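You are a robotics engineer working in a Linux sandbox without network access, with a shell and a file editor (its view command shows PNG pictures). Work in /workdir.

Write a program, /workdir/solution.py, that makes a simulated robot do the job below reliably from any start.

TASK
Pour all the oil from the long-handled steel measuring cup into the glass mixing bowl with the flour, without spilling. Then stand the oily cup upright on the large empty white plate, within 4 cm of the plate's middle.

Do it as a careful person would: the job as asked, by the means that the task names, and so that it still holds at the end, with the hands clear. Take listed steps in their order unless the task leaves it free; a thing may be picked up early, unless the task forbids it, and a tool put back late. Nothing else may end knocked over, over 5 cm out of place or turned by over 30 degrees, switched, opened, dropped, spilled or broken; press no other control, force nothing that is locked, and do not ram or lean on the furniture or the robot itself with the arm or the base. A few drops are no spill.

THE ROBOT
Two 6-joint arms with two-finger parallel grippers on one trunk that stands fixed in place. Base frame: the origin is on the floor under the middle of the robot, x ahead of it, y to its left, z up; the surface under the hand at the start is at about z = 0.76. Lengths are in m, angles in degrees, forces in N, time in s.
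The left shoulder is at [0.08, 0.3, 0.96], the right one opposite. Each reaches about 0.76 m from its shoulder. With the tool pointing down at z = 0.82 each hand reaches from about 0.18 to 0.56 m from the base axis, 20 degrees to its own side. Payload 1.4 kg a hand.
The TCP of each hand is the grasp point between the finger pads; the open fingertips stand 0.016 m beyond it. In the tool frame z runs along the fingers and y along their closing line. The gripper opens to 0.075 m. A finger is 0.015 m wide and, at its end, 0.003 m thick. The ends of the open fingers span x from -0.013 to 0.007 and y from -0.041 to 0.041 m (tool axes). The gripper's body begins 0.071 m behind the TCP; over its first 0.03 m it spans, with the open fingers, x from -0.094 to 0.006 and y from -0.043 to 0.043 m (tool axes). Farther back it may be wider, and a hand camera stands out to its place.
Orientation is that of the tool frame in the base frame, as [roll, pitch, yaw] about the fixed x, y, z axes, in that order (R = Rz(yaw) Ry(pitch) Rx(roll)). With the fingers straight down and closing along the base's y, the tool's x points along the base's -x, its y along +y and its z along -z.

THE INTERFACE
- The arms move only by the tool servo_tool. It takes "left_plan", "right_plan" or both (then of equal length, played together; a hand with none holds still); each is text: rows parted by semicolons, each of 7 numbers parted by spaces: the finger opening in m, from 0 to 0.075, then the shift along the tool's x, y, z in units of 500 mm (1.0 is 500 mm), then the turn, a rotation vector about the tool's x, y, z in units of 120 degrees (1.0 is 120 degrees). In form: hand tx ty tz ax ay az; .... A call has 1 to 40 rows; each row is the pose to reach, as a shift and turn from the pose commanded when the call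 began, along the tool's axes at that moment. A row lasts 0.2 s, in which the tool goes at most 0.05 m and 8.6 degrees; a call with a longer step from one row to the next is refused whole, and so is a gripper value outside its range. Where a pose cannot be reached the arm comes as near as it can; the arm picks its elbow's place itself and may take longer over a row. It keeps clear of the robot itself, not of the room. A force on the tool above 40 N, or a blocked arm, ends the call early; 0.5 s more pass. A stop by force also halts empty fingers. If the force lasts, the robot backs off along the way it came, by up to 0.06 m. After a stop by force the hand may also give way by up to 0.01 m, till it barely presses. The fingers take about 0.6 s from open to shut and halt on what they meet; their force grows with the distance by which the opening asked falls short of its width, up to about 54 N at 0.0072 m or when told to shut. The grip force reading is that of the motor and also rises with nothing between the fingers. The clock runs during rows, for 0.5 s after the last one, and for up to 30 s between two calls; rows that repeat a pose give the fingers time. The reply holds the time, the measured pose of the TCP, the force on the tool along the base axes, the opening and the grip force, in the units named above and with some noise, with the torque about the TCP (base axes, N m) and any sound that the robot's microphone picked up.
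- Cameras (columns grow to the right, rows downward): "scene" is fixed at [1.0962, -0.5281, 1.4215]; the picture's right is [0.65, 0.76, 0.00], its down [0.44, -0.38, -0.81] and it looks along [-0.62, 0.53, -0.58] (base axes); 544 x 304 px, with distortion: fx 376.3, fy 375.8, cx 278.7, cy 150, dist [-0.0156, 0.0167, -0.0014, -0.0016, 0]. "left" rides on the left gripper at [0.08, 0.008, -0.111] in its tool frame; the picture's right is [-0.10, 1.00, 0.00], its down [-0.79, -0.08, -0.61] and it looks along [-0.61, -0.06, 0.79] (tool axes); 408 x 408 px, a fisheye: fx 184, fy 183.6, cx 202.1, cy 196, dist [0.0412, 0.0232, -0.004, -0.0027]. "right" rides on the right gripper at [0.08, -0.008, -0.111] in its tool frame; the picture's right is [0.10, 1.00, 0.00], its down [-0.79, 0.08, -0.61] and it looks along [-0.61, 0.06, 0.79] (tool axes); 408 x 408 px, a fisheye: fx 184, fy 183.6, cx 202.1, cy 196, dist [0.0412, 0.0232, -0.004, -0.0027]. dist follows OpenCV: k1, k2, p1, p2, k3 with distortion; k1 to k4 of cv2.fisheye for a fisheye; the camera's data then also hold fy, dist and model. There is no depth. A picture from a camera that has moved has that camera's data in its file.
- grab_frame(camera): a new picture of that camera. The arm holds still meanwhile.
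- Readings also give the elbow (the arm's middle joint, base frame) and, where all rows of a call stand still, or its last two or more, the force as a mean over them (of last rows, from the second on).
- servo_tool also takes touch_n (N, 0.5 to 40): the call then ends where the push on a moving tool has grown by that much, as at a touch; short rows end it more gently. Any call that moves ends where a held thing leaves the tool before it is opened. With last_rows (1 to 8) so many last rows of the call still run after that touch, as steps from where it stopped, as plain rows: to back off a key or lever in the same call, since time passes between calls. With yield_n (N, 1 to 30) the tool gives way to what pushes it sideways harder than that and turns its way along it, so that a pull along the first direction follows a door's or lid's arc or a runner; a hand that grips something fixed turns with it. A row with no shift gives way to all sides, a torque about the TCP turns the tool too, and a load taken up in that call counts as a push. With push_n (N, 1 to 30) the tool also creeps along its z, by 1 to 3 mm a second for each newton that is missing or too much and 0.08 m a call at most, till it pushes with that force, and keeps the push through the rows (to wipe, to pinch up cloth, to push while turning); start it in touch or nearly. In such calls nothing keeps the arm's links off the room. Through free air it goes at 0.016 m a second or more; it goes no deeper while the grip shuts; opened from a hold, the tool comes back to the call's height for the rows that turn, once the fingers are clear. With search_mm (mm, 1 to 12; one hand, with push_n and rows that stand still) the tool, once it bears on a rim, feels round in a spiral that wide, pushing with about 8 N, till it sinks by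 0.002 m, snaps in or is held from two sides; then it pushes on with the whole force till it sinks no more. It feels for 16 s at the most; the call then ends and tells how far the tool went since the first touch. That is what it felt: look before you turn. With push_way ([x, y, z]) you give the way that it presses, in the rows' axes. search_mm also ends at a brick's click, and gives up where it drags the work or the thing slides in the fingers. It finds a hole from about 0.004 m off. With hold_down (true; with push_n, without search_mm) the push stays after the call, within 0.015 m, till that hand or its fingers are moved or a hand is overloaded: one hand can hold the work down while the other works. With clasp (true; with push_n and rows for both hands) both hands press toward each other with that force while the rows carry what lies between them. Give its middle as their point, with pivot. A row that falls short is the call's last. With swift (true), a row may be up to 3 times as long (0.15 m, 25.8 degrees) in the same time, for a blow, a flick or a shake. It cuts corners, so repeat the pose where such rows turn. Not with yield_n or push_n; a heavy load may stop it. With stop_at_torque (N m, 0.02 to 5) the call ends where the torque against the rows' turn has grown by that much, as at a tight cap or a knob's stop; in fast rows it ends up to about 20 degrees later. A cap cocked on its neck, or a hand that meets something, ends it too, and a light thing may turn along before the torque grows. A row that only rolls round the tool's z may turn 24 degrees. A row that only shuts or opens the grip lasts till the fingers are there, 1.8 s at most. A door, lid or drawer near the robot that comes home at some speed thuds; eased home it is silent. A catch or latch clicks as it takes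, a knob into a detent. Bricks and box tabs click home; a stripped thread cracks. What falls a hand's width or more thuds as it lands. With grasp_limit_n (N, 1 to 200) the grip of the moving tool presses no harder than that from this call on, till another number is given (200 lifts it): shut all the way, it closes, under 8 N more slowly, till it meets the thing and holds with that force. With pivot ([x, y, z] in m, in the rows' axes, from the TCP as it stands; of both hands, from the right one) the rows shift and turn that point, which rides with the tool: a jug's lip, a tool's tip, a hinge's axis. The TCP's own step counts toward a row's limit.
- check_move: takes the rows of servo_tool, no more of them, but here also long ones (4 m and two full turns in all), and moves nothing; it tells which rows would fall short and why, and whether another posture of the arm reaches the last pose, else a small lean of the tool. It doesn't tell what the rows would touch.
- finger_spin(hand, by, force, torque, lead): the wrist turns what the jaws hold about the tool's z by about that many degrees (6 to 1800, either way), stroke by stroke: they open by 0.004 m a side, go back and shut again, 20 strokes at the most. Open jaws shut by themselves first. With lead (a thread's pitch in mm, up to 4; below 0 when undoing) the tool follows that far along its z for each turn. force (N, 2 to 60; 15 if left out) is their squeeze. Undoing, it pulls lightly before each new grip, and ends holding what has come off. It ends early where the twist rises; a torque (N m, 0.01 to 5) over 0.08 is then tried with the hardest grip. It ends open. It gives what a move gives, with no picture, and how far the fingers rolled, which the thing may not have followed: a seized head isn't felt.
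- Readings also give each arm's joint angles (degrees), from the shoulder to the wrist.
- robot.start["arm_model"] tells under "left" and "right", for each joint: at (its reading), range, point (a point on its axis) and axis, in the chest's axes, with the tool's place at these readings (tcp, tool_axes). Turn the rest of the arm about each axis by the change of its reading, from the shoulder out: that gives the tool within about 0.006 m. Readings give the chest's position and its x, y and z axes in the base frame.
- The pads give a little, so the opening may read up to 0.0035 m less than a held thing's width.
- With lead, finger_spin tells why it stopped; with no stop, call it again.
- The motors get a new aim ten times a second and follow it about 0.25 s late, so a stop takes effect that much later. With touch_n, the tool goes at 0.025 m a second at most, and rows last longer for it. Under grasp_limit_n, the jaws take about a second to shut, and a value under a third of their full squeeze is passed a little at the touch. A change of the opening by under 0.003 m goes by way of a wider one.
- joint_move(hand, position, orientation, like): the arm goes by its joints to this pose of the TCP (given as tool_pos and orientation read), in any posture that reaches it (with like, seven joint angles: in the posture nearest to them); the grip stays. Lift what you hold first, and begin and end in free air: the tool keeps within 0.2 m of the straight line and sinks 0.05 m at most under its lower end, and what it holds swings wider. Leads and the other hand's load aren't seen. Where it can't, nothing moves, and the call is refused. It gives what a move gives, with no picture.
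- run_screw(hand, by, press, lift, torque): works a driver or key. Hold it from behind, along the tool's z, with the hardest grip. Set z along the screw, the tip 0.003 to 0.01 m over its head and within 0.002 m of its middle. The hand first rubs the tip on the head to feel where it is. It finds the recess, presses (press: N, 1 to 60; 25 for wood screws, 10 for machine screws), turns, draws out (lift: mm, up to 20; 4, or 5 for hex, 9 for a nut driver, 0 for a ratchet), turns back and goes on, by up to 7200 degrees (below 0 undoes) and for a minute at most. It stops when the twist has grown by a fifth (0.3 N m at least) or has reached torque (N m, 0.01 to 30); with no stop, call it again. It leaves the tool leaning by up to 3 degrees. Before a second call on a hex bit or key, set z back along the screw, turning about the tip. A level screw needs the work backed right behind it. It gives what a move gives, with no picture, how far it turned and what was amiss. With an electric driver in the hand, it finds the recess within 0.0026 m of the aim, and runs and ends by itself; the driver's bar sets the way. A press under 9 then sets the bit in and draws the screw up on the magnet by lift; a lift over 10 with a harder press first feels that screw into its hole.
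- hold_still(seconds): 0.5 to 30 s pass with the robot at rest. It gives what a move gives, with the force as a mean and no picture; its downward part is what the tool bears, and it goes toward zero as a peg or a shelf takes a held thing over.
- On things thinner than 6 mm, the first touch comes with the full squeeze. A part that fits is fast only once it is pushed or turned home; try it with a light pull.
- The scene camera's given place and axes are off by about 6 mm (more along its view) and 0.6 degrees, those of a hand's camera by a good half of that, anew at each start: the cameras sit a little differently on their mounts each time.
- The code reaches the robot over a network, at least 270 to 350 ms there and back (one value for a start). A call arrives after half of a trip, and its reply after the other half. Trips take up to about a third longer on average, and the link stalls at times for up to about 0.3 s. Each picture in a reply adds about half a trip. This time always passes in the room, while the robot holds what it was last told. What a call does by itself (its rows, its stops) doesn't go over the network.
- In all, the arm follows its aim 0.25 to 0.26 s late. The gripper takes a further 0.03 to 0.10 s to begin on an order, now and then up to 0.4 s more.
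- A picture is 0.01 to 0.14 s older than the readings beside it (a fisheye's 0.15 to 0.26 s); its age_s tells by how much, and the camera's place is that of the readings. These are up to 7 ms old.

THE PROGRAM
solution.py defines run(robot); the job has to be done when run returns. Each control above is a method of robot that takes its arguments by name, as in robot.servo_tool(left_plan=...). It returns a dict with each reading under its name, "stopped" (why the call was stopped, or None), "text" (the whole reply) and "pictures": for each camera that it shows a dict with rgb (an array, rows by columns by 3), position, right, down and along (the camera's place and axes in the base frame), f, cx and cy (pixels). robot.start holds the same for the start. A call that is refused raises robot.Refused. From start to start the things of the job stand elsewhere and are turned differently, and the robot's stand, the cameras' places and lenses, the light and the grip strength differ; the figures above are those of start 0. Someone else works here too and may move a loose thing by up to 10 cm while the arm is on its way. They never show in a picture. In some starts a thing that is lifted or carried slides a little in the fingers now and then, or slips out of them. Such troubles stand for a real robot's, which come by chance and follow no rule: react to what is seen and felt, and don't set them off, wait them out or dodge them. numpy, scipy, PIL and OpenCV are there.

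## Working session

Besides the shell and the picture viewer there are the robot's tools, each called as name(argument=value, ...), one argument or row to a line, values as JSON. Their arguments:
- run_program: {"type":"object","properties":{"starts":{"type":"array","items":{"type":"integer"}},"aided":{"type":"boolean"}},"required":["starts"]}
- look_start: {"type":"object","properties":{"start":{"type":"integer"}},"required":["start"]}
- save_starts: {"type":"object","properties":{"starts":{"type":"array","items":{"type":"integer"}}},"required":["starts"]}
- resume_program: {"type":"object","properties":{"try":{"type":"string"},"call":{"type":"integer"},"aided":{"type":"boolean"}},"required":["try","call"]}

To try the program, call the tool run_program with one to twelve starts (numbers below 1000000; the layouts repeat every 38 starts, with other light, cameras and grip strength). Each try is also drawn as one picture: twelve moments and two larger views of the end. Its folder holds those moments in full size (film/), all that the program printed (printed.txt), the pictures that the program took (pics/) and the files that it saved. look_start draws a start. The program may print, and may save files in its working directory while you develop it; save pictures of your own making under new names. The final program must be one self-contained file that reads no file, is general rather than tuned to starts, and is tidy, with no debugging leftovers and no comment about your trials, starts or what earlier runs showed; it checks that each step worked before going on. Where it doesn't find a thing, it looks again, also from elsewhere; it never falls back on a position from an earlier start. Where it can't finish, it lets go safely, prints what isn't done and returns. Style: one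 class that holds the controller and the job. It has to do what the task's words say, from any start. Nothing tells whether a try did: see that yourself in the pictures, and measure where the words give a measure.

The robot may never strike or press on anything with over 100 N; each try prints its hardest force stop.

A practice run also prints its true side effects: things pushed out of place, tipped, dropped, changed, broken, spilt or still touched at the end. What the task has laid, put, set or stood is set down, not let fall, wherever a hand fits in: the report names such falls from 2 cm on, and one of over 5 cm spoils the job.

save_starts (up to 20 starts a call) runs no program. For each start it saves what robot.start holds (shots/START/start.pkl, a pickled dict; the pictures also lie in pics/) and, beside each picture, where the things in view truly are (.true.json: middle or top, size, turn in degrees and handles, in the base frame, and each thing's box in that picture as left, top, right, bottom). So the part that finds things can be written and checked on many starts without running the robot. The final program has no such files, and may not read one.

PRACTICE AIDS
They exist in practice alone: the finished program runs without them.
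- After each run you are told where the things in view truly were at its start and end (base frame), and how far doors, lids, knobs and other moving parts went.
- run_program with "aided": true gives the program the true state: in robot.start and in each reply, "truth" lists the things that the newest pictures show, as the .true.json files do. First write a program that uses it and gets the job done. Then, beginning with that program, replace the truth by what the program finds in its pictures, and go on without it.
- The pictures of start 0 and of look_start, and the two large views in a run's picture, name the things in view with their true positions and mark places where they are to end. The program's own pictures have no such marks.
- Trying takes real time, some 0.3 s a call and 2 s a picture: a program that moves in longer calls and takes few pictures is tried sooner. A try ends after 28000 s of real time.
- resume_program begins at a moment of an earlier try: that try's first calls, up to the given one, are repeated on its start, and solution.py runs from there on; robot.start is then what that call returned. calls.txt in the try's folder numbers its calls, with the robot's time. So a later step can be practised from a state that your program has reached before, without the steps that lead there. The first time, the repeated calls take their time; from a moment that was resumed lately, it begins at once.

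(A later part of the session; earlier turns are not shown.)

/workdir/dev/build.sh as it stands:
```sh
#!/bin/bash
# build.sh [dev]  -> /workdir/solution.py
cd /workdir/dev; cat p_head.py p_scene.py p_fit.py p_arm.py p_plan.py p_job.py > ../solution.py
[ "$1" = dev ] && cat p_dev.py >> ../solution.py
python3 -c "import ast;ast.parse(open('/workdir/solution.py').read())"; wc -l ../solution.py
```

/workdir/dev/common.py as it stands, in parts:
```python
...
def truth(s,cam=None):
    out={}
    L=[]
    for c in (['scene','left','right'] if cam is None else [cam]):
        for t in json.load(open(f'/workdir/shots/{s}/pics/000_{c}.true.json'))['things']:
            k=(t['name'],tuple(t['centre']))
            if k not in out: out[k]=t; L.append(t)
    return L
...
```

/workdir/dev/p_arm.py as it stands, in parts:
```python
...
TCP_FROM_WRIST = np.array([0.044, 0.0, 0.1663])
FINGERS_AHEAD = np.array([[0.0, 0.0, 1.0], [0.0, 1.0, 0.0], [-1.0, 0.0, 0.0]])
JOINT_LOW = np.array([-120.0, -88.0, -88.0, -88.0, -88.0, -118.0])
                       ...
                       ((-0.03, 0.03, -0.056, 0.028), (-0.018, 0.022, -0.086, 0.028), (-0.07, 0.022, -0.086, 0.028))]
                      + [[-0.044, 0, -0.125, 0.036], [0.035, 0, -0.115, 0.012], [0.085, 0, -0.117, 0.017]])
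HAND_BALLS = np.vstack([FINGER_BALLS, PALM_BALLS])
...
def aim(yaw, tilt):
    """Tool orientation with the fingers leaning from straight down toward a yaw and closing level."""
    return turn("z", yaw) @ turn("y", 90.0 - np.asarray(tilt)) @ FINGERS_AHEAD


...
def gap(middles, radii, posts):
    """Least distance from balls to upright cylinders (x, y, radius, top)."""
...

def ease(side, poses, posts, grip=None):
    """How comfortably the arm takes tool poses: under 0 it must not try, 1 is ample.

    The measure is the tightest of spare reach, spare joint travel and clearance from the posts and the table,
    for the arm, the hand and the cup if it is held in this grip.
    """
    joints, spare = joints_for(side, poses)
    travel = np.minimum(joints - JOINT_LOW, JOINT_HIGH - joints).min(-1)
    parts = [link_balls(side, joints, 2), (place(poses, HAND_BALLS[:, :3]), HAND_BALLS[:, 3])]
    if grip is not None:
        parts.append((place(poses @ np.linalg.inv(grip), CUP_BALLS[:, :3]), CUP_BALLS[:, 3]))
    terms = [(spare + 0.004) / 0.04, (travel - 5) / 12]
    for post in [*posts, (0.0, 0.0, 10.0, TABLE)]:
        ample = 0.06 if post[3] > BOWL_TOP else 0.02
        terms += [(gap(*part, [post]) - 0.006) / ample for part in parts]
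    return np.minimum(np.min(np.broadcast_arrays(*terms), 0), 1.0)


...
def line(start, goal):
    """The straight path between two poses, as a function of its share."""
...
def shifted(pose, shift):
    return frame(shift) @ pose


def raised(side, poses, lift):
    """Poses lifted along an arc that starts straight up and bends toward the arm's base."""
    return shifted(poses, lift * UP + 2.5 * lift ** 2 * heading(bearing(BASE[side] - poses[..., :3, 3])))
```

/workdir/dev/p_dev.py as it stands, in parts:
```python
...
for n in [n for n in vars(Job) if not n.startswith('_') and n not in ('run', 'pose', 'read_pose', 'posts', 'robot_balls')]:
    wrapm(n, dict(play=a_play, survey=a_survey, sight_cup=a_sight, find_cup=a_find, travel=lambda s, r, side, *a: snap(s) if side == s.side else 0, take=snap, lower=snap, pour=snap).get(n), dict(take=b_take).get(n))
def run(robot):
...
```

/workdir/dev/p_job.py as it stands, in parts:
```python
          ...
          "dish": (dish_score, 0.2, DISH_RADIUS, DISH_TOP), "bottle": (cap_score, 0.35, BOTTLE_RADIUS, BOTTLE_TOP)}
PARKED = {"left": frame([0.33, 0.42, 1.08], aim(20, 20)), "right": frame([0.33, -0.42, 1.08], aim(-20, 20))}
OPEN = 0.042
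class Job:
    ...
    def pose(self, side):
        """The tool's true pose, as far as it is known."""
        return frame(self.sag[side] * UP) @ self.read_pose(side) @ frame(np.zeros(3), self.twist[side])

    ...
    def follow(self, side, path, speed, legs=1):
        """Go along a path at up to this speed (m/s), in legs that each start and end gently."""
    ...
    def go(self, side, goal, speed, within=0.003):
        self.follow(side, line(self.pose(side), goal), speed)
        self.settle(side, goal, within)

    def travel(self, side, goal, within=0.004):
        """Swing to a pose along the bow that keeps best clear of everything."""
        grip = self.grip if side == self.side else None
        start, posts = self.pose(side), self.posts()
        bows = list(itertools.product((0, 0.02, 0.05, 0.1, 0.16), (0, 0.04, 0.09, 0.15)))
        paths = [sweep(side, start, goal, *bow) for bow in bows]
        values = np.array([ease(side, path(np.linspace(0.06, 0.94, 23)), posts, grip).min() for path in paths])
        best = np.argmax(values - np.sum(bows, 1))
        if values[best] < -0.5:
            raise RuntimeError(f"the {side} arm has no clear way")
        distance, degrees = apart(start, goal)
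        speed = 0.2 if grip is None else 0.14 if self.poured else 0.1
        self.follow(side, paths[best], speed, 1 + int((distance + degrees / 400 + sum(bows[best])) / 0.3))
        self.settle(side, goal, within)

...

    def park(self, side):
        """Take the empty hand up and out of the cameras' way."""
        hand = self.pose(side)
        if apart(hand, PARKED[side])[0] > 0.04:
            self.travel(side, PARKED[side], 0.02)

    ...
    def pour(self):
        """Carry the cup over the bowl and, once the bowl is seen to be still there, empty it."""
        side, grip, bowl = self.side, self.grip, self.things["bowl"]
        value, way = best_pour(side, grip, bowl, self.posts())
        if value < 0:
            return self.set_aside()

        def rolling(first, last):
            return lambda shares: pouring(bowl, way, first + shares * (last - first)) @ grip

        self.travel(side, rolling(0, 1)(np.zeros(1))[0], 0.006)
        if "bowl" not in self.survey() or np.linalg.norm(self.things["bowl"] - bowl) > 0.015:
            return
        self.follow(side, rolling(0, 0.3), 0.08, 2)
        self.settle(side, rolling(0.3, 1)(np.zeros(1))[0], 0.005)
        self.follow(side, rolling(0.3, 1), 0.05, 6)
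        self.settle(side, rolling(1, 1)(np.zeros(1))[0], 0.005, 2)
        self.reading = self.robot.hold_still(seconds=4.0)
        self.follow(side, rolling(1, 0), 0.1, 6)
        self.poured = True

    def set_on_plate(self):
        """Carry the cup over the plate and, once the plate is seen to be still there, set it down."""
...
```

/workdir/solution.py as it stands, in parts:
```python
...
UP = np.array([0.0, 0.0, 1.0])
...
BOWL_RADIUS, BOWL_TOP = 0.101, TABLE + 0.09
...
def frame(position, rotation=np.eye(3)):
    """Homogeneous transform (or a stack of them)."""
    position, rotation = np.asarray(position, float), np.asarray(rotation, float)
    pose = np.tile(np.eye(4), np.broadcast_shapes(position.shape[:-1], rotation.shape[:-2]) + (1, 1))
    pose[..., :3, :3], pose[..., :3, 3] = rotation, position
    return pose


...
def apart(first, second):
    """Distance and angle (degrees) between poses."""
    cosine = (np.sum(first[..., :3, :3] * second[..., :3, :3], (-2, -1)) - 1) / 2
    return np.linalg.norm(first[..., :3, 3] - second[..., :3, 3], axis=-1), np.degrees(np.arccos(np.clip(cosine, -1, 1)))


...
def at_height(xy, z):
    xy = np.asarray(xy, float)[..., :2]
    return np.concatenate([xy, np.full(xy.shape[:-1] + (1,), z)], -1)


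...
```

run_program(
  starts=[7],
  aided=true,
)

```text
start 7: the program ran to its end; ended at 146 s after 77 calls; force stops 0; side effects: none; picture: runs/009_start7/film.png
truly, at the start (base frame, m): measuring cup middle [0.606, 0.03, 0.786], turned 135.0 degrees; glass mixing bowl middle [0.596, -0.218, 0.805], turned 135.0 degrees; side plate middle [0.658, 0.225, 0.77], turned 134.0 degrees; oil bottle middle [0.431, -0.222, 0.868], turned 135.0 degrees; bottle cap middle [0.431, -0.222, 0.97], turned 135.0 degrees; striped place mat middle [0.556, -0.456, 0.761], turned 135.0 degrees; plate middle [0.476, -0.065, 0.776], turned 135.0 degrees; striped place mat middle [0.294, -0.17, 0.761], turned -137.0 degrees; egg middle [0.719, -0.16, 0.783], turned 139.0 degrees; food cover middle [0.599, -0.577, 0.84], turned 128.0 degrees; measuring spoon middle [0.778, -0.207, 0.771], turned -4.0 degrees; fried meat patty middle [0.681, -0.525, 0.773], turned -120.0 degrees; saucer middle [0.681, -0.524, 0.775], turned 135.0 degrees; striped place mat middle [0.826, -0.254, 0.761], turned 135.0 degrees; whisk middle [0.826, -0.252, 0.779], turned -146.0 degrees; striped place mat middle [0.338, -0.643, 0.761], turned 135.0 degrees
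truly, at the end (base frame, m): measuring cup middle [0.628, 0.213, 0.792], turned 172.0 degrees; glass mixing bowl middle [0.596, -0.217, 0.805], turned 135.0 degrees; side plate middle [0.658, 0.225, 0.77], turned 135.0 degrees; bottle cap middle [0.431, -0.222, 0.97], turned 135.0 degrees; oil bottle middle [0.431, -0.222, 0.868], turned 135.0 degrees; striped place mat middle [0.338, -0.643, 0.761], turned 135.0 degrees; striped place mat middle [0.556, -0.457, 0.761], turned 135.0 degrees; food cover middle [0.599, -0.577, 0.84], turned 128.0 degrees; striped place mat middle [0.294, -0.17, 0.761], turned -137.0 degrees
take left handle az -45 tilt 54; Done: the oil is in the bowl and the cup stands on the plate.
```

```bash
cd /workdir; cut -c1-230 runs/009_start7/trace.txt
```

```text
  1 t2 follow l 8 pos [ 402.9  299.  1012.4] err [  3.5  -0.4 -37.6] [-0.  -1.9 -0. ] op 42.1 F [-3.4, -0.1, -3.1]
  2 t3 settle/follow l 6 pos [ 403.2  298.  1012.6] err [  3.8  -1.4 -37.4] [ 0.1 -2.  -0.2] op 42.1 F [2.4, 0.1, 2.7]
  3 t4 settle/follow l 6 pos [ 403.   298.9 1012.8] err [  3.6  -0.5 -37.2] [ 0.1 -1.9 -0.1] op 42.1 F [0.5, 0.1, -0.6]
  4 t5 settle/follow l 6 pos [ 403.   298.9 1012.8] err [  3.6  -0.5 -37.2] [ 0.1 -1.9 -0.1] op 42.1 F [-0.4, 0.4, 0.0]
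  5 t6 settle/follow l 6 pos [ 401.2  298.9 1011.5] err [  1.8  -0.5 -38.5] [ 0.1 -1.5 -0.1] op 42.1 F [5.0, -0.1, 2.3]
  6 t7 follow r 8 pos [ 494.8 -301.   932. ] err [  -2.2    0.1 -118. ] [ 0.  -0.2 -0. ] op 42.1 F [-5.9, -0.5, -2.9]
  7 t9 settle/follow r 16 pos [ 494.  -301.1  931.7] err [  -3.     0.  -118.3] [ 0.  -0.1 -0. ] op 42.1 F [5.2, -0.3, 1.3]
  8 t10 settle/follow r 16 pos [ 493.2 -300.7  935.9] err [  -3.8    0.4 -114.1] [ 0.  -0.5 -0. ] op 42.1 F [7.1, 0.2, 0.8]
  9 t12 settle/follow r 16 pos [ 491.7 -300.6  940. ] err [  -5.3    0.5 -110. ] [ 0.  -0.7 -0. ] op 42.1 F [6.6, 0.4, 0.3]
 10 t13 settle/follow r 15 pos [ 490.4 -301.   943.2] err [  -6.6    0.1 -106.8] [-0.1 -1.1 -0. ] op 42.1 F [9.6, -0.7, 0.4]
 11 t15 park/travel/follow l 8 pos [ 279.2  347.2 1049.3] err [-4.1  0.2  3.5] [0. 1. 0.] op 42.1 F [0.1, -0.6, 0.6]
 12 t17 park/travel/follow l 7 pos [ 326.3  418.2 1080.8] err [-3.7 -1.8  0.8] [-0.   0.1  0. ] op 42.1 F [-1.8, -1.7, -3.0]
 13 t21 park/travel/follow r 14 pos [ 269.3 -344.2 1013.8] err [1.1 0.2 2.3] [-0.2 -0.6  0.1] op 42.1 F [3.1, 1.3, 1.4]
 14 t24 park/travel/follow r 9 pos [ 325.8 -419.2 1079. ] err [-4.2  0.8 -1. ] [ 0.3  0.1 -0.3] op 42.1 F [-2.3, 3.1, -3.4]
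 15 t24  survey {'plate': [664.0, 230.0], 'bowl': [608.0, -204.0], 'dish': [490.0, -57.0], 'bottle': [443.0, -208.0]} missing set() TRUE [606.  30. 786.] yaw 135.0 tilt 0 h [572.  64. 810.]
 15 t24  find_cup (array([645. ,   7.6, 812. ]), np.float64(135.0))
 15 t24 take take left handle az -45 tilt 54
 16 t29 take/travel/follow l 7 pos [ 435.2  355.4 1025.3] err [0.6 2.8 3.3] [ 0.  -0.4  0.4] op 42.1 F [-4.5, 0.7, -1.9]
 17 t32 take/travel/follow l 8 pos [522.4 236.2 966.9] err [1.9 0.9 3.9] [-0.1 -0.3  0.1] op 42.1 F [-0.2, -0.3, 0.9]
 18 t34 take/travel/follow l 9 pos [558.4  76.5 899.1] err [-5.8  0.8 -4.9] [0.2 1.1 0.1] op 42.1 F [-4.5, 2.0, -0.2]
      match 0.70
 19 t34 take sight True cup [639.1 -13.1 812. ] 135.0 sag -5.6 twist [ 2.1  2.7 -2.8] shift [ -5.9 -20.7   0. ] TRUE [606.  30. 786.] yaw 135.0 tilt 0 h [572.  64. 810.]
 20 t37 take/go/follow l 4 pos [573.3  48.8 886.3] err [ 4.8 -2.3  7.3] [-0.6 -1.2 -0.5] op 42.1 F [1.6, 0.7, 2.2]
 21 t39 take/go/settle/follow l 3 pos [568.5  49.8 876.3] err [-0.  -1.3 -2.7] [-0.2 -0.1 -0.2] op 42.1 F [0.4, 0.5, 1.0]
      match 0.68
 22 t39 take sight True cup [641.9 -15.  812. ] 135.4 sag -3.1 twist [ 2.2  3.7 -2.9] shift [ -3.2 -22.6   0. ] TRUE [606.  30. 786.] yaw 135.0 tilt 0 h [572.  64. 810.]
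 23 t42 take/go/follow l 8 pos [576.7  45.6 824. ] err [-5.4  2.3 -5. ] [ 0.8  1.2 -0.3] op 42.1 F [-3.7, 2.5, 0.9]
 24 t44 take/go/settle/follow l 3 pos [583.1  43.1 830.3] err [ 1.  -0.2  1.3] [ 0.  -0.2  0.1] op 42.1 F [-4.1, 2.8, 1.3]
 25 t46 take/go/follow l 6 pos [584.2  42.1 803.7] err [ 0.7 -0.5 -0.3] [0.2 0.1 0.1] op 42.1 F [-3.8, 2.8, 0.9]
 26 t48 take/set_fingers l 5 pos [586.1  41.1 805.8] err [ 1.9 -1.   2.1] [-0.3 -0.6  0.1] op 15.9 F [-4.3, 1.9, 1.0]
 27 t50 take/go/follow l 11 pos [571.5  48.2 830.2] err [ -6.4   2.9 -23.8] [1.  2.4 0.3] op 15.9 F [4.3, -1.9, -3.5]
 28 t52 take/go/settle/follow l 5 pos [573.2  47.1 847.7] err [-4.7  1.8 -6.3] [0.6 1.4 0.2] op 15.9 F [2.1, 0.4, -3.6]
 29 t54 take/go/settle/follow l 3 pos [575.8  46.5 852.6] err [-2.1  1.2 -1.4] [0.3 0.6 0.2] op 15.9 F [2.1, -0.4, -4.5]
 31 t54  snap believed [603.1  19.6 834.1] 136 tilt 1 TRUE [594.  34. 830.] yaw 136.0 tilt 1 h [560.  68. 855.]
 32 t54  survey {'plate': [660.0, 207.0], 'bowl': [605.0, -227.0], 'dish': [487.0, -79.0], 'bottle': [442.0, -231.0]} missing set() TRUE [595.  34. 830.] yaw 136.0 tilt 1 h [560.  68. 855.]
 33 t59 pour/travel/follow l 11 pos [549.4 -17.5 935.6] err [-1.1  3.5  2.8] [-0.1 -1.2  0.1] op 15.9 F [-1.1, 0.1, -3.1]
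 34 t62 pour/travel/follow l 13 pos [ 580.3 -138.7  932.8] err [ 3.  -1.  19.9] [-0.6 -1.6 -0. ] op 15.9 F [-6.7, 4.6, -1.7]
 35 t64 pour/travel/settle/follow l 4 pos [ 578.2 -139.4  916.9] err [ 0.9 -1.7  4. ] [-0.1 -0.1 -0.1] op 15.9 F [-2.4, 1.7, -0.8]
 37 t64 pour snap believed [ 596.1 -176.3  905.9] 116 tilt 10 TRUE [ 596. -156.  897.] yaw 117.0 tilt 10 h [ 573. -110.  913.]
 38 t64 pour survey {'plate': [660.0, 207.0], 'bowl': [607.0, -227.0], 'dish': [487.0, -80.0], 'bottle': [441.0, -231.0]} missing set() TRUE [ 596. -156.  897.] yaw 117.0 tilt 10 h [ 573. -110.  913.]
 39 t69 pour/follow l 9 pos [ 579.5 -134.   892.3] err [ -3.4   0.5 -23. ] [ 1.   2.2 -0.4] op 15.9 F [6.5, -5.1, -3.4]
 40 t72 pour/follow l 10 pos [ 588.2 -131.9  916.3] err [-0.3 -0.  -2.1] [ 0.4  0.2 -0.1] op 15.9 F [6.1, -4.3, -3.0]
 41 t75 pour/follow l 11 pos [ 593.6 -129.   922.2] err [0.7 1.1 1.1] [-0.3  0.2  0.1] op 15.9 F [2.7, -1.4, -3.3]
 42 t78 pour/follow l 11 pos [ 598.3 -131.8  943.8] err [ 1.2 -3.  19.7] [-1.2 -1.7 -0.2] op 15.8 F [-0.9, 0.3, 0.7]
 43 t80 pour/follow l 10 pos [ 601.5 -129.9  932.4] err [ 0.5 -2.1  5.1] [-0.4 -0.5 -0. ] op 15.7 F [-1.6, 0.8, 0.8]
 44 t83 pour/follow l 11 pos [ 604.3 -128.6  932.1] err [-0.4 -1.5  1.4] [-0.2 -0.1  0.1] op 15.7 F [-3.1, 1.5, 1.7]
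 45 t86 pour/follow l 11 pos [ 608.4 -126.9  930.7] err [ 0.3 -0.1 -3.4] [ 0.2  0.5 -0.2] op 15.6 F [-5.0, 3.4, 1.0]
 46 t89 pour/follow l 11 pos [ 611.9 -127.8  937.6] err [ 0.8 -1.1  0.1] [-0.3 -0.4  0.3] op 15.6 F [-4.9, 2.4, 2.0]
 48 t97 pour/follow l 9 pos [ 607.1 -124.8  922.3] err [  0.4   2.1 -10.4] [ 0.6 -0.3 -0.3] op 15.6 F [4.6, -3.4, -4.2]
 49 t99 pour/follow l 9 pos [ 601.  -125.3  922.9] err [-0.6  2.3 -4.9] [ 0.5  0.4 -0. ] op 15.6 F [2.2, -0.3, -3.2]
 50 t102 pour/follow l 8 pos [ 594.2 -127.9  922.9] err [-1.7  1.2 -0.3] [ 0.2 -0.1  0.3] op 15.6 F [0.0, 0.4, -2.7]
 51 t104 pour/follow l 8 pos [ 588.3 -133.   924.2] err [-1.5 -1.7  5.1] [-0.5 -0.4 -0.3] op 15.6 F [-1.0, -0.2, -2.4]
 52 t107 pour/follow l 8 pos [ 583.3 -136.1  932.5] err [-0.2 -1.9 16.9] [-0.8 -1.   0.2] op 15.6 F [-4.2, 2.9, -0.4]
 53 t109 pour/follow l 8 pos [ 578.3 -137.9  913.1] err [ 1.  -0.2  0.2] [ 0.1 -0.1 -0.1] op 15.6 F [4.9, -4.3, 0.0]
 55 t109  snap believed [ 596.2 -174.8  901.9] 116 tilt 10 TRUE [ 594. -157.  893.] yaw 117.0 tilt 9 h [ 571. -111.  909.]
 56 t109  survey {'plate': [660.0, 207.0], 'bowl': [609.0, -224.0], 'dish': [487.0, -80.0], 'bottle': [443.0, -231.0]} missing set() TRUE [ 594. -157.  893.] yaw 117.0 tilt 9 h [ 571. -111.  909.]
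 57 t115 set_on_plate/travel/follow l 12 pos [611.   45.8 900.4] err [ -0.8  -2.8 -16.2] [ 0.   1.6 -0.6] op 15.6 F [4.9, -3.3, -1.3]
 58 t118 set_on_plate/travel/follow l 11 pos [586.4 218.1 880.6] err [-1.6 -0.2  0.6] [-0.5  0.3  0. ] op 15.6 F [3.9, -1.4, -1.7]
 60 t118 set_on_plate snap believed [624.4 212.1 862.4] 171 tilt 1 TRUE [610. 214. 859.] yaw 171.0 tilt 1 h [562. 221. 884.]
 61 t118 set_on_plate survey {'plate': [660.0, 207.0], 'bowl': [607.0, -225.0], 'dish': [487.0, -79.0], 'bottle': [441.0, -231.0]} missing set() TRUE [610. 214. 859.] yaw 171.0 tilt 1 h [562. 221. 884.]
 62 t123 set_on_plate/lower/go/follow l 11 pos [598.9 217.5 838.5] err [-0.   0.8  6.5] [-0.3 -0.6  0.2] op 15.6 F [-3.5, 0.7, 1.3]
 63 t124 set_on_plate/lower/go/settle/follow l 3 pos [599.  216.9 833.1] err [0.1 0.2 1.1] [-0.1 -0.4  0.1] op 15.6 F [-4.4, 0.8, 0.4]
 64 t126 set_on_plate/lower/follow l 3 pos [601.4 217.  828.8] err [1.3 0.5 0.7] [-0.1 -0.1  0.1] op 15.6 F [-4.5, 0.2, 0.3]
 65 t127 set_on_plate/lower/follow l 3 pos [602.1 216.5 826.5] err [2.  0.  2.7] [-0.1 -0.3  0.1] op 15.6 F [-1.0, 0.3, 0.2]
 66 t129 set_on_plate/lower/follow l 3 pos [601.1 216.4 821.7] err [ 1.  -0.1  0.2] [0.2 0.1 0. ] op 15.6 F [-1.4, 0.3, 0.4]
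 67 t130 set_on_plate/lower/follow l 3 pos [601.8 217.2 819.2] err [1.7 0.7 2.5] [ 0.1 -0.1  0. ] op 15.6 F [3.3, -0.2, 1.0]
 68 t132 set_on_plate/lower/follow l 3 pos [600.  216.7 813.3] err [-0.1  0.2 -0.9] [ 0.1 -0.  -0.1] op 15.6 F [-0.2, -1.3, 1.5]
 69 t133 set_on_plate/lower/follow l 3 pos [601.9 215.9 811.7] err [ 1.8 -0.6  3.4] [ 0.  -0.7  0. ] op 15.6 F [0.4, -0.4, 2.4]
 70 t134 set_on_plate/lower/follow l 3 pos [603.2 216.3 811.1] err [ 3.1 -0.2  4.4] [-0.2 -1.2  0.1] op 15.6 F [-4.6, 1.0, 3.9]
 72 t134 set_on_plate snap believed [641.6 210.4 793.9] 171 tilt 1 TRUE [628. 213. 792.] yaw 172.0 tilt 1 h [579. 220. 815.]
 73 t137 set_on_plate/let_go/set_fingers l 5 pos [602.8 216.5 810.6] err [-0.4  0.2 -0.5] [0. 0. 0.] op 42.0 F [-1.2, -0.3, 2.2]
 74 t140 set_on_plate/let_go/go/follow l 11 pos [578.  220.5 897. ] err [ -0.1   0.2 -13.6] [0.2 1.4 0. ] op 42.0 F [3.0, -0.2, -1.4]
 75 t143 park/travel/follow l 9 pos [464.1 352.7 986.7] err [-2.  -1.6 -1.8] [-0.3  0.4  0.3] op 42.0 F [0.6, -1.7, -1.3]
 76 t146 park/travel/follow l 9 pos [ 331.   421.7 1082.6] err [1.  1.7 2.6] [-0.1 -0.3 -0.2] op 42.0 F [0.3, -1.0, -1.3]
 77 t146  survey {'plate': [660.0, 207.0], 'bowl': [608.0, -225.0], 'dish': [487.0, -79.0], 'bottle': [440.0, -231.0]} missing set() TRUE [628. 213. 792.] yaw 172.0 tilt 0 h [580. 221. 816.]
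 77 t146  find_cup (array([676. , 189.1, 818. ]), np.float64(172.5))
```

View /workdir/runs/009_start7/film.png

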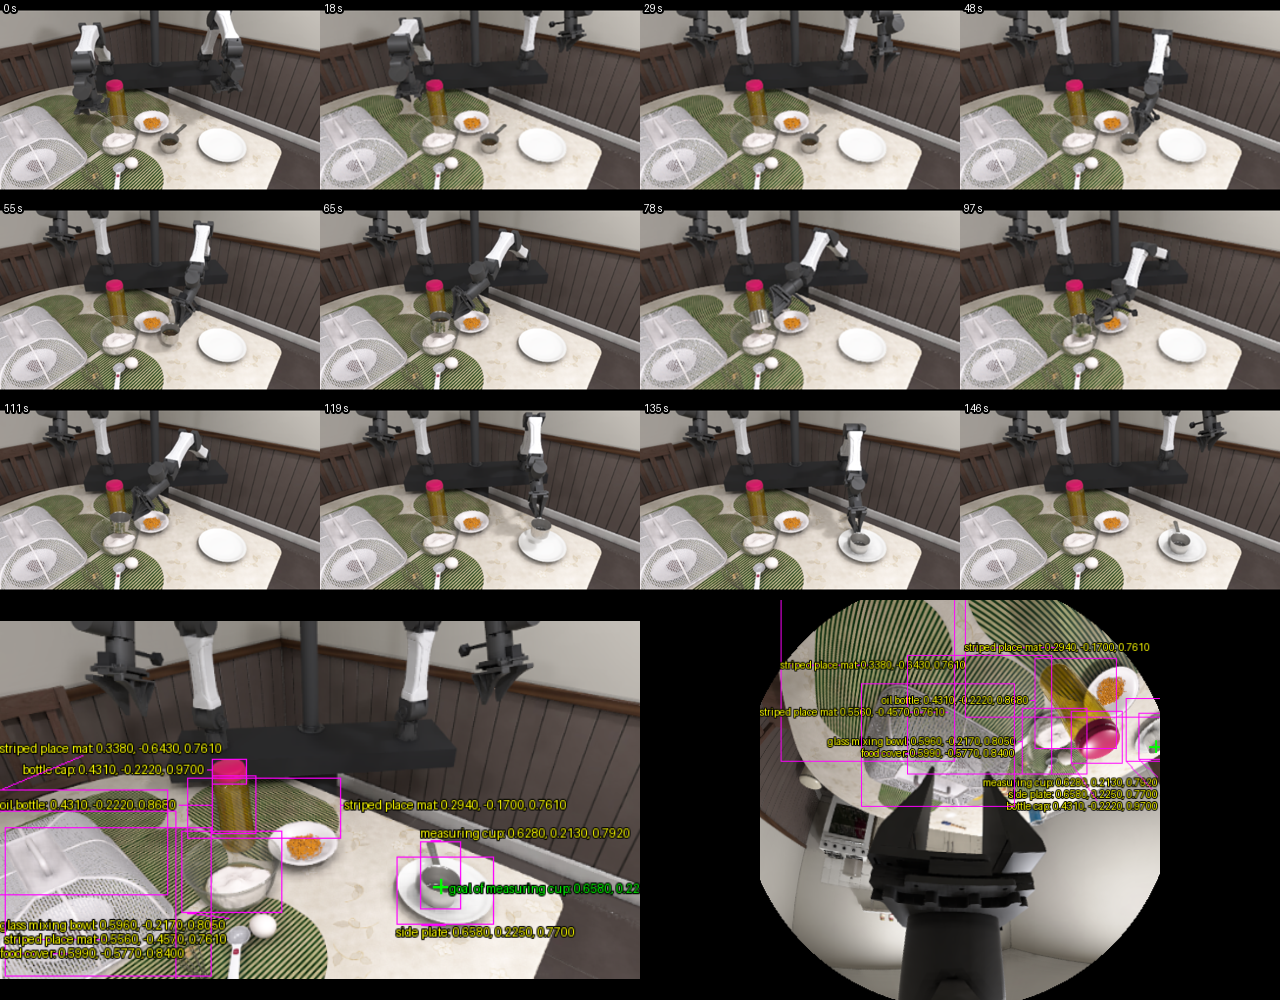

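```bash
cd /workdir/dev; python3 - <<'EOF'
s=open('p_job.py').read()
s=s.replace('''                hand = self.pose(side)
                self.go(side, frame(at_height(hand[:3, 3], 1.05), hand[:3, :3]), 0.2, 0.02)
''','''                self.rise(side)
''')
s=s.replace('''    def park(self, side):
        """Take the empty hand up and out of the cameras' way."""
        hand = self.pose(side)
        if apart(hand, PARKED[side])[0] > 0.04:
''','''    def rise(self, side):
        """Lift the hand above everything on the table; it leans forward so that its camera goes straight up."""
        hand, leaning = shifted(self.pose(side), 0.05 * UP), aim(0, 35)
        self.follow(side, line(self.pose(side), hand), 0.1)
        above = at_height(hand[:3, 3] + (hand[:3, :3] - leaning) @ HAND_CAMERA, PARKED[side][2, 3])
        self.follow(side, line(hand, frame(above, leaning)), 0.2)

    def park(self, side):
        """Take the empty hand out of the cameras' way."""
        if apart(self.pose(side), PARKED[side])[0] > 0.04:
''')
s=s.replace("aim(20, 20)","aim(20, 30)").replace("aim(-20, 20)","aim(-20, 30)")
s=s.replace("rolling(0, 0.3), 0.08, 2)","rolling(0, 0.3), 0.08, 3)")
open('p_job.py','w').write(s)
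s=open('p_arm.py').read()
s=s.replace("FINGERS_AHEAD = ","HAND_CAMERA = np.array([0.085, 0.0, -0.117])\nFINGERS_AHEAD = ",1).replace("[0.085, 0, -0.117, 0.017]","[*HAND_CAMERA, 0.017]")
s=s.replace('''def ease(side, poses, posts, grip=None):''','''def ease(side, poses, posts, grip=None, ample=0.02):''')
s=s.replace('''        ample = 0.06 if post[3] > BOWL_TOP else 0.02
        terms += [(gap(*part, [post]) - 0.006) / ample for part in parts]''','''        terms += [(gap(*part, [post]) - 0.006) / (0.06 if post[3] > BOWL_TOP else ample) for part in parts]''')
open('p_arm.py','w').write(s)
s=open('p_job.py').read()
s=s.replace("posts, grip).min() for path in paths])","posts, grip, 0.05).min() for path in paths])")
s=s.replace('''        self.travel(side, rolling(0, 1)(np.zeros(1))[0], 0.006)
''','''        ready = rolling(0, 1)(np.zeros(1))[0]
        self.travel(side, raised(side, ready, 0.025), 0.01)
''').replace('''        self.follow(side, rolling(0, 0.3), 0.08, 3)''','''        self.go(side, ready, 0.06, 0.008)
        self.follow(side, rolling(0, 0.3), 0.08, 3)''').replace('''        self.poured = True
''','''        self.poured = True
        self.go(side, raised(side, ready, 0.025), 0.08, 0.01)
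''')
open('p_job.py','w').write(s)
s=open('p_dev.py').read()
s=s.replace("lower=snap, pour=snap)","lower=snap, pour=snap, let_go=lambda s, r, side: s.robot.grab_frame(camera=side))")
s=s.replace("dict(take=b_take).get(n))","dict(take=b_take).get(n))")
open('p_dev.py','w').write(s)
EOF
./build.sh dev
```

```text
951 ../solution.py
```

run_program(
  starts=[0,1,5,6,10,11,33,37],
  aided=true,
)

```text
start 0: the program ran to its end; ended at 326 s after 158 calls; force stops 0; side effects: none; picture: runs/010_start0/film.png
truly, at the start (base frame, m): measuring cup middle [0.753, 0.035, 0.786], turned 16.0 degrees; glass mixing bowl middle [0.631, -0.253, 0.805], turned 135.0 degrees; side plate middle [0.634, 0.204, 0.77], turned -142.0 degrees; striped place mat middle [0.33, -0.205, 0.761], turned -137.0 degrees; oil bottle middle [0.466, -0.257, 0.868], turned 135.0 degrees; bottle cap middle [0.466, -0.257, 0.97], turned 135.0 degrees; plate middle [0.512, -0.1, 0.776], turned 135.0 degrees; striped place mat middle [0.591, -0.492, 0.761], turned 135.0 degrees; striped place mat middle [0.374, -0.678, 0.761], turned 135.0 degrees
truly, at the end (base frame, m): measuring cup middle [0.59, 0.205, 0.792], turned 172.0 degrees; glass mixing bowl middle [0.631, -0.252, 0.805], turned 135.0 degrees; side plate middle [0.634, 0.204, 0.77], turned -142.0 degrees; bottle cap middle [0.466, -0.257, 0.97], turned 135.0 degrees; oil bottle middle [0.466, -0.257, 0.868], turned 135.0 degrees; striped place mat middle [0.33, -0.205, 0.761], turned -137.0 degrees; striped place mat middle [0.374, -0.678, 0.761], turned 135.0 degrees; striped place mat middle [0.591, -0.492, 0.761], turned 135.0 degrees; food cover middle [0.634, -0.613, 0.84], turned 128.0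 degrees
take left rim az -42 tilt 56; take left rim az -95 tilt 34; take left handle az -96 tilt 50; Not done: there is no free place to set the cup down

start 1: the program ran to its end; ended at 147 s after 97 calls; force stops 0; side effects: measuring cup is still touched; picture: runs/010_start1/film.png
truly, at the start (base frame, m): measuring cup middle [0.469, -0.012, 0.786], turned 179.0 degrees; glass mixing bowl middle [0.733, 0.075, 0.805], turned -90.0 degrees; side plate middle [0.4, -0.208, 0.77], turned -106.0 degrees; whisk middle [0.594, 0.262, 0.779], turned -11.0 degrees; mug middle [0.32, 0.482, 0.804], turned -90.0 degrees; striped place mat middle [0.595, 0.263, 0.761], turned -90.0 degrees; measuring spoon middle [0.596, 0.197, 0.771], turned 131.0 degrees; egg middle [0.605, 0.121, 0.783], turned -86.0 degrees; baking powder packet middle [0.668, 0.428, 0.771], turned -89.0 degrees; plate middle [0.709, -0.117, 0.776], turned -90.0 degrees; tub lid middle [0.737, 0.488, 0.816], turned -90.0 degrees; margarine tub middle [0.737, 0.488, 0.788], turned -90.0 degrees; cereal bowl middle [0.32, 0.7, 0.794], turned -90.0 degrees
truly, at the end (base frame, m): measuring cup middle [0.702, 0.109, 0.932], turned 143.0 degrees; glass mixing bowl middle [0.733, 0.075, 0.805], turned -90.0 degrees; side plate middle [0.4, -0.208, 0.77], turned -106.0 degrees; egg middle [0.605, 0.121, 0.783], turned -86.0 degrees; measuring spoon middle [0.596, 0.197, 0.771], turned 131.0 degrees; striped place mat middle [0.595, 0.263, 0.761], turned -90.0 degrees; bottle cap middle [0.852, -0.038, 0.97], turned -90.0 degrees; whisk middle [0.594, 0.262, 0.779], turned -11.0 degrees; oil bottle middle [0.852, -0.039, 0.868], turned -90.0 degrees; plate middle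 [0.709, -0.117, 0.776], turned -90.0 degrees; striped place mat middle [0.93, 0.216, 0.761], turned -90.0 degrees; baking powder packet middle [0.668, 0.428, 0.771], turned -89.0 degrees; saucer middle [0.889, 0.353, 0.775], turned -90.0 degrees; fried meat patty middle [0.89, 0.353, 0.773], turned 15.0 degrees; tub lid middle [0.737, 0.488, 0.816], turned -90.0 degrees; food cover middle [0.985, 0.332, 0.84], turned -97.0 degrees
take left handle az -2 tilt 54; take left handle az -2 tilt 54; Not done: too many attempts

start 5: the program ran to its end; ended at 347 s after 173 calls; force stops 0; side effects: none; picture: runs/010_start5/film.png
truly, at the start (base frame, m): measuring cup middle [0.74, 0.043, 0.786], turned 57.0 degrees; glass mixing bowl middle [0.596, -0.289, 0.805], turned 135.0 degrees; side plate middle [0.599, 0.183, 0.77], turned -140.0 degrees; oil bottle middle [0.431, -0.293, 0.868], turned 135.0 degrees; bottle cap middle [0.431, -0.293, 0.97], turned 135.0 degrees; plate middle [0.476, -0.135, 0.776], turned 135.0 degrees; striped place mat middle [0.294, -0.24, 0.761], turned -137.0 degrees; egg middle [0.719, -0.23, 0.783], turned 139.0 degrees; striped place mat middle [0.556, -0.527, 0.761], turned 135.0 degrees; measuring spoon middle [0.778, -0.278, 0.771], turned -4.0 degrees; striped place mat middle [0.826, -0.325, 0.761], turned 135.0 degrees; fried meat patty middle [0.681, -0.596, 0.773], turned -120.0 degrees; saucer middle [0.681, -0.595, 0.775], turned 135.0 degrees; food cover middle [0.599, -0.648, 0.84], turned 128.0 degrees; whisk middle [0.826, -0.323, 0.779], turned -146.0 degrees
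truly, at the end (base frame, m): measuring cup middle [0.569, 0.187, 0.792], turned 168.0 degrees; glass mixing bowl middle [0.596, -0.288, 0.805], turned 135.0 degrees; side plate middle [0.597, 0.184, 0.77], turned -138.0 degrees; bottle cap middle [0.431, -0.294, 0.97], turned 134.0 degrees; oil bottle middle [0.431, -0.294, 0.868], turned 134.0 degrees; striped place mat middle [0.294, -0.24, 0.761], turned -138.0 degrees; striped place mat middle [0.556, -0.527, 0.761], turned 135.0 degrees; plate middle [0.476, -0.135, 0.776], turned 135.0 degrees; striped place mat middle [0.338, -0.713, 0.761], turned 135.0 degrees; food cover middle [0.599, -0.648, 0.84], turned 128.0 degrees
take left rim az -33 tilt 61; take left rim az -87 tilt 42; the left arm was stopped: stopped in row 9 (left hand): the held thing left the tool; the commanded pose is now the measured one
take left handle az -81 tilt 54; take left handle az -81 tilt 54; take left handle az -81 tilt 54; Done: the oil is in the bowl and the cup stands on the plate.

start 6: the program ran to its end; ended at 213 s after 110 calls; force stops 0; side effects: none; picture: runs/010_start6/film.png
truly, at the start (base frame, m): measuring cup middle [0.617, 0.034, 0.786], turned 146.0 degrees; glass mixing bowl middle [0.631, -0.253, 0.805], turned 135.0 degrees; side plate middle [0.699, 0.247, 0.77], turned 156.0 degrees; striped place mat middle [0.33, -0.205, 0.761], turned -137.0 degrees; oil bottle middle [0.466, -0.257, 0.868], turned 135.0 degrees; bottle cap middle [0.466, -0.257, 0.97], turned 135.0 degrees; plate middle [0.512, -0.1, 0.776], turned 135.0 degrees; striped place mat middle [0.591, -0.492, 0.761], turned 135.0 degrees; striped place mat middle [0.374, -0.678, 0.761], turned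 135.0 degrees
truly, at the end (base frame, m): measuring cup middle [0.681, 0.245, 0.792], turned 176.0 degrees; glass mixing bowl middle [0.631, -0.252, 0.805], turned 135.0 degrees; side plate middle [0.699, 0.247, 0.77], turned 156.0 degrees; bottle cap middle [0.466, -0.257, 0.97], turned 135.0 degrees; oil bottle middle [0.466, -0.257, 0.868], turned 135.0 degrees; striped place mat middle [0.33, -0.205, 0.761], turned -137.0 degrees; striped place mat middle [0.374, -0.678, 0.761], turned 135.0 degrees; striped place mat middle [0.591, -0.492, 0.761], turned 135.0 degrees; food cover middle [0.634, -0.613, 0.84], turned 128.0 degrees
take left handle az -35 tilt 58; take left handle az -5 tilt 58; Done: the oil is in the bowl and the cup stands on the plate.

start 10: the program ran to its end; ended at 202 s after 97 calls; force stops 0; side effects: spilled 4 ml or g; something was spilt; picture: runs/010_start10/film.png
truly, at the start (base frame, m): measuring cup middle [0.55, 0.054, 0.786], turned 138.0 degrees; glass mixing bowl middle [0.596, -0.289, 0.805], turned 135.0 degrees; side plate middle [0.684, 0.21, 0.77], turned 159.0 degrees; oil bottle middle [0.431, -0.293, 0.868], turned 135.0 degrees; bottle cap middle [0.431, -0.293, 0.97], turned 135.0 degrees; plate middle [0.476, -0.135, 0.776], turned 135.0 degrees; striped place mat middle [0.294, -0.24, 0.761], turned -137.0 degrees; egg middle [0.719, -0.23, 0.783], turned 139.0 degrees; striped place mat middle [0.556, -0.527, 0.761], turned 135.0 degrees; measuring spoon middle [0.778, -0.278, 0.771], turned -4.0 degrees; striped place mat middle [0.826, -0.325, 0.761], turned 135.0 degrees; fried meat patty middle [0.681, -0.596, 0.773], turned -120.0 degrees; saucer middle [0.681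, -0.595, 0.775], turned 135.0 degrees; food cover middle [0.599, -0.648, 0.84], turned 128.0 degrees; whisk middle [0.826, -0.323, 0.779], turned -146.0 degrees
truly, at the end (base frame, m): measuring cup middle [0.665, 0.21, 0.792], turned 173.0 degrees; glass mixing bowl middle [0.596, -0.288, 0.805], turned 135.0 degrees; side plate middle [0.684, 0.21, 0.77], turned 159.0 degrees; bottle cap middle [0.431, -0.293, 0.97], turned 135.0 degrees; oil bottle middle [0.431, -0.293, 0.868], turned 135.0 degrees; striped place mat middle [0.294, -0.24, 0.761], turned -137.0 degrees; striped place mat middle [0.556, -0.527, 0.761], turned 135.0 degrees; striped place mat middle [0.338, -0.713, 0.761], turned 135.0 degrees; food cover middle [0.599, -0.648, 0.84], turned 128.0 degrees; plate middle [0.476, -0.135, 0.776], turned 135.0 degrees
take left handle az -44 tilt 54; the left arm was stopped: stopped in row 10 (left hand): the held thing left the tool; the commanded pose is now the measured one
take left handle az -12 tilt 54; Done: the oil is in the bowl and the cup stands on the plate.

start 11: the program ran to its end; ended at 313 s after 154 calls; force stops 0; side effects: none; picture: runs/010_start11/film.png
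truly, at the start (base frame, m): measuring cup middle [0.669, 0.055, 0.786], turned 43.0 degrees; glass mixing bowl middle [0.596, -0.218, 0.805], turned 135.0 degrees; side plate middle [0.677, 0.333, 0.77], turned 165.0 degrees; oil bottle middle [0.431, -0.222, 0.868], turned 135.0 degrees; bottle cap middle [0.431, -0.222, 0.97], turned 135.0 degrees; striped place mat middle [0.556, -0.456, 0.761], turned 135.0 degrees; plate middle [0.476, -0.065, 0.776], turned 135.0 degrees; striped place mat middle [0.294, -0.17, 0.761], turned -137.0 degrees; egg middle [0.719, -0.16, 0.783], turned 139.0 degrees; food cover middle [0.599, -0.577, 0.84], turned 128.0 degrees; measuring spoon middle [0.778, -0.207, 0.771], turned -4.0 degrees; fried meat patty middle [0.681, -0.525, 0.773], turned -120.0 degrees; saucer middle [0.681, -0.524, 0.775], turned 135.0 degrees; striped place mat middle [0.826, -0.254, 0.761], turned 135.0 degrees; whisk middle [0.826, -0.252, 0.779], turned -146.0 degrees; striped place mat middle [0.338, -0.643, 0.761], turned 135.0 degrees
truly, at the end (base frame, m): measuring cup middle [0.661, 0.339, 0.792], turned -175.0 degrees; glass mixing bowl middle [0.596, -0.217, 0.805], turned 135.0 degrees; side plate middle [0.677, 0.333, 0.77], turned 164.0 degrees; bottle cap middle [0.431, -0.222, 0.97], turned 135.0 degrees; oil bottle middle [0.431, -0.222, 0.868], turned 135.0 degrees; striped place mat middle [0.338, -0.643, 0.761], turned 135.0 degrees; striped place mat middle [0.556, -0.457, 0.761], turned 135.0 degrees; food cover middle [0.599, -0.577, 0.84], turned 128.0 degrees; striped place mat middle [0.294, -0.17, 0.761], turned -137.0 degrees
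take left rim az -74 tilt 50; take left rim az -84 tilt 50; take left handle az -72 tilt 54; Done: the oil is in the bowl and the cup stands on the plate.

start 33: the program ran to its end; ended at 401 s after 194 calls; force stops 0; side effects: none; picture: runs/010_start33/film.png
truly, at the start (base frame, m): measuring cup middle [0.668, -0.058, 0.786], turned 33.0 degrees; glass mixing bowl middle [0.596, -0.289, 0.805], turned 135.0 degrees; side plate middle [0.586, 0.165, 0.77], turned -140.0 degrees; oil bottle middle [0.431, -0.293, 0.868], turned 135.0 degrees; bottle cap middle [0.431, -0.293, 0.97], turned 135.0 degrees; plate middle [0.476, -0.135, 0.776], turned 135.0 degrees; striped place mat middle [0.294, -0.24, 0.761], turned -137.0 degrees; egg middle [0.719, -0.23, 0.783], turned 139.0 degrees; striped place mat middle [0.556, -0.527, 0.761], turned 135.0 degrees; measuring spoon middle [0.778, -0.278, 0.771], turned -4.0 degrees; striped place mat middle [0.826, -0.325, 0.761], turned 135.0 degrees; fried meat patty middle [0.681, -0.596, 0.773], turned -120.0 degrees; saucer middle [0.681, -0.595, 0.775], turned 135.0 degrees; food cover middle [0.599, -0.648, 0.84], turned 128.0 degrees; whisk middle [0.826, -0.323, 0.779], turned -146.0 degrees
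truly, at the end (base frame, m): measuring cup middle [0.511, 0.033, 0.786], turned 122.0 degrees; glass mixing bowl middle [0.596, -0.289, 0.805], turned 135.0 degrees; side plate middle [0.586, 0.165, 0.77], turned -140.0 degrees; bottle cap middle [0.431, -0.293, 0.97], turned 135.0 degrees; plate middle [0.473, -0.136, 0.776], turned 138.0 degrees; oil bottle middle [0.431, -0.293, 0.868], turned 135.0 degrees; striped place mat middle [0.294, -0.24, 0.761], turned -137.0 degrees; egg middle [0.719, -0.23, 0.783], turned 139.0 degrees; striped place mat middle [0.556, -0.527, 0.761], turned 135.0 degrees; striped place mat middle [0.338, -0.713, 0.761], turned 135.0 degrees; food cover middle [0.599, -0.648, 0.84], turned 128.0 degrees
take right rim az -40 tilt 42; take right rim az -29 tilt 42; take left rim az -64 tilt 50; take left rim az -64 tilt 50; take left rim az -45 tilt 50; take left handle az -59 tilt 54; take left handle az -59 tilt 58; take left handle az -59 tilt 58; take left handle az -59 tilt 58; take left handle az -59 tilt 58; Not done: too many attempts

start 37: the program ran to its end; ended at 255 s after 124 calls; force stops 0; side effects: none; picture: runs/010_start37/film.png
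truly, at the start (base frame, m): measuring cup middle [0.655, -0.045, 0.786], turned -145.0 degrees; glass mixing bowl middle [0.596, -0.289, 0.805], turned 135.0 degrees; side plate middle [0.647, 0.224, 0.77], turned -118.0 degrees; oil bottle middle [0.431, -0.293, 0.868], turned 135.0 degrees; bottle cap middle [0.431, -0.293, 0.97], turned 135.0 degrees; plate middle [0.476, -0.135, 0.776], turned 135.0 degrees; striped place mat middle [0.294, -0.24, 0.761], turned -137.0 degrees; egg middle [0.719, -0.23, 0.783], turned 139.0 degrees; striped place mat middle [0.556, -0.527, 0.761], turned 135.0 degrees; measuring spoon middle [0.778, -0.278, 0.771], turned -4.0 degrees; striped place mat middle [0.826, -0.325, 0.761], turned 135.0 degrees; fried meat patty middle [0.681, -0.596, 0.773], turned -120.0 degrees; saucer middle [0.681, -0.595, 0.775], turned 135.0 degrees; food cover middle [0.599, -0.648, 0.84], turned 128.0 degrees; whisk middle [0.826, -0.323, 0.779], turned -146.0 degrees
truly, at the end (base frame, m): measuring cup middle [0.613, 0.214, 0.792], turned 172.0 degrees; glass mixing bowl middle [0.596, -0.288, 0.805], turned 135.0 degrees; side plate middle [0.647, 0.224, 0.77], turned -119.0 degrees; bottle cap middle [0.431, -0.293, 0.97], turned 135.0 degrees; oil bottle middle [0.431, -0.293, 0.868], turned 135.0 degrees; striped place mat middle [0.294, -0.24, 0.761], turned -137.0 degrees; striped place mat middle [0.556, -0.527, 0.761], turned 135.0 degrees; striped place mat middle [0.338, -0.713, 0.761], turned 135.0 degrees; food cover middle [0.599, -0.648, 0.84], turned 128.0 degrees
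take right handle az 33 tilt 42; take left handle az 0 tilt 50; Done: the oil is in the bowl and the cup stands on the plate.
```

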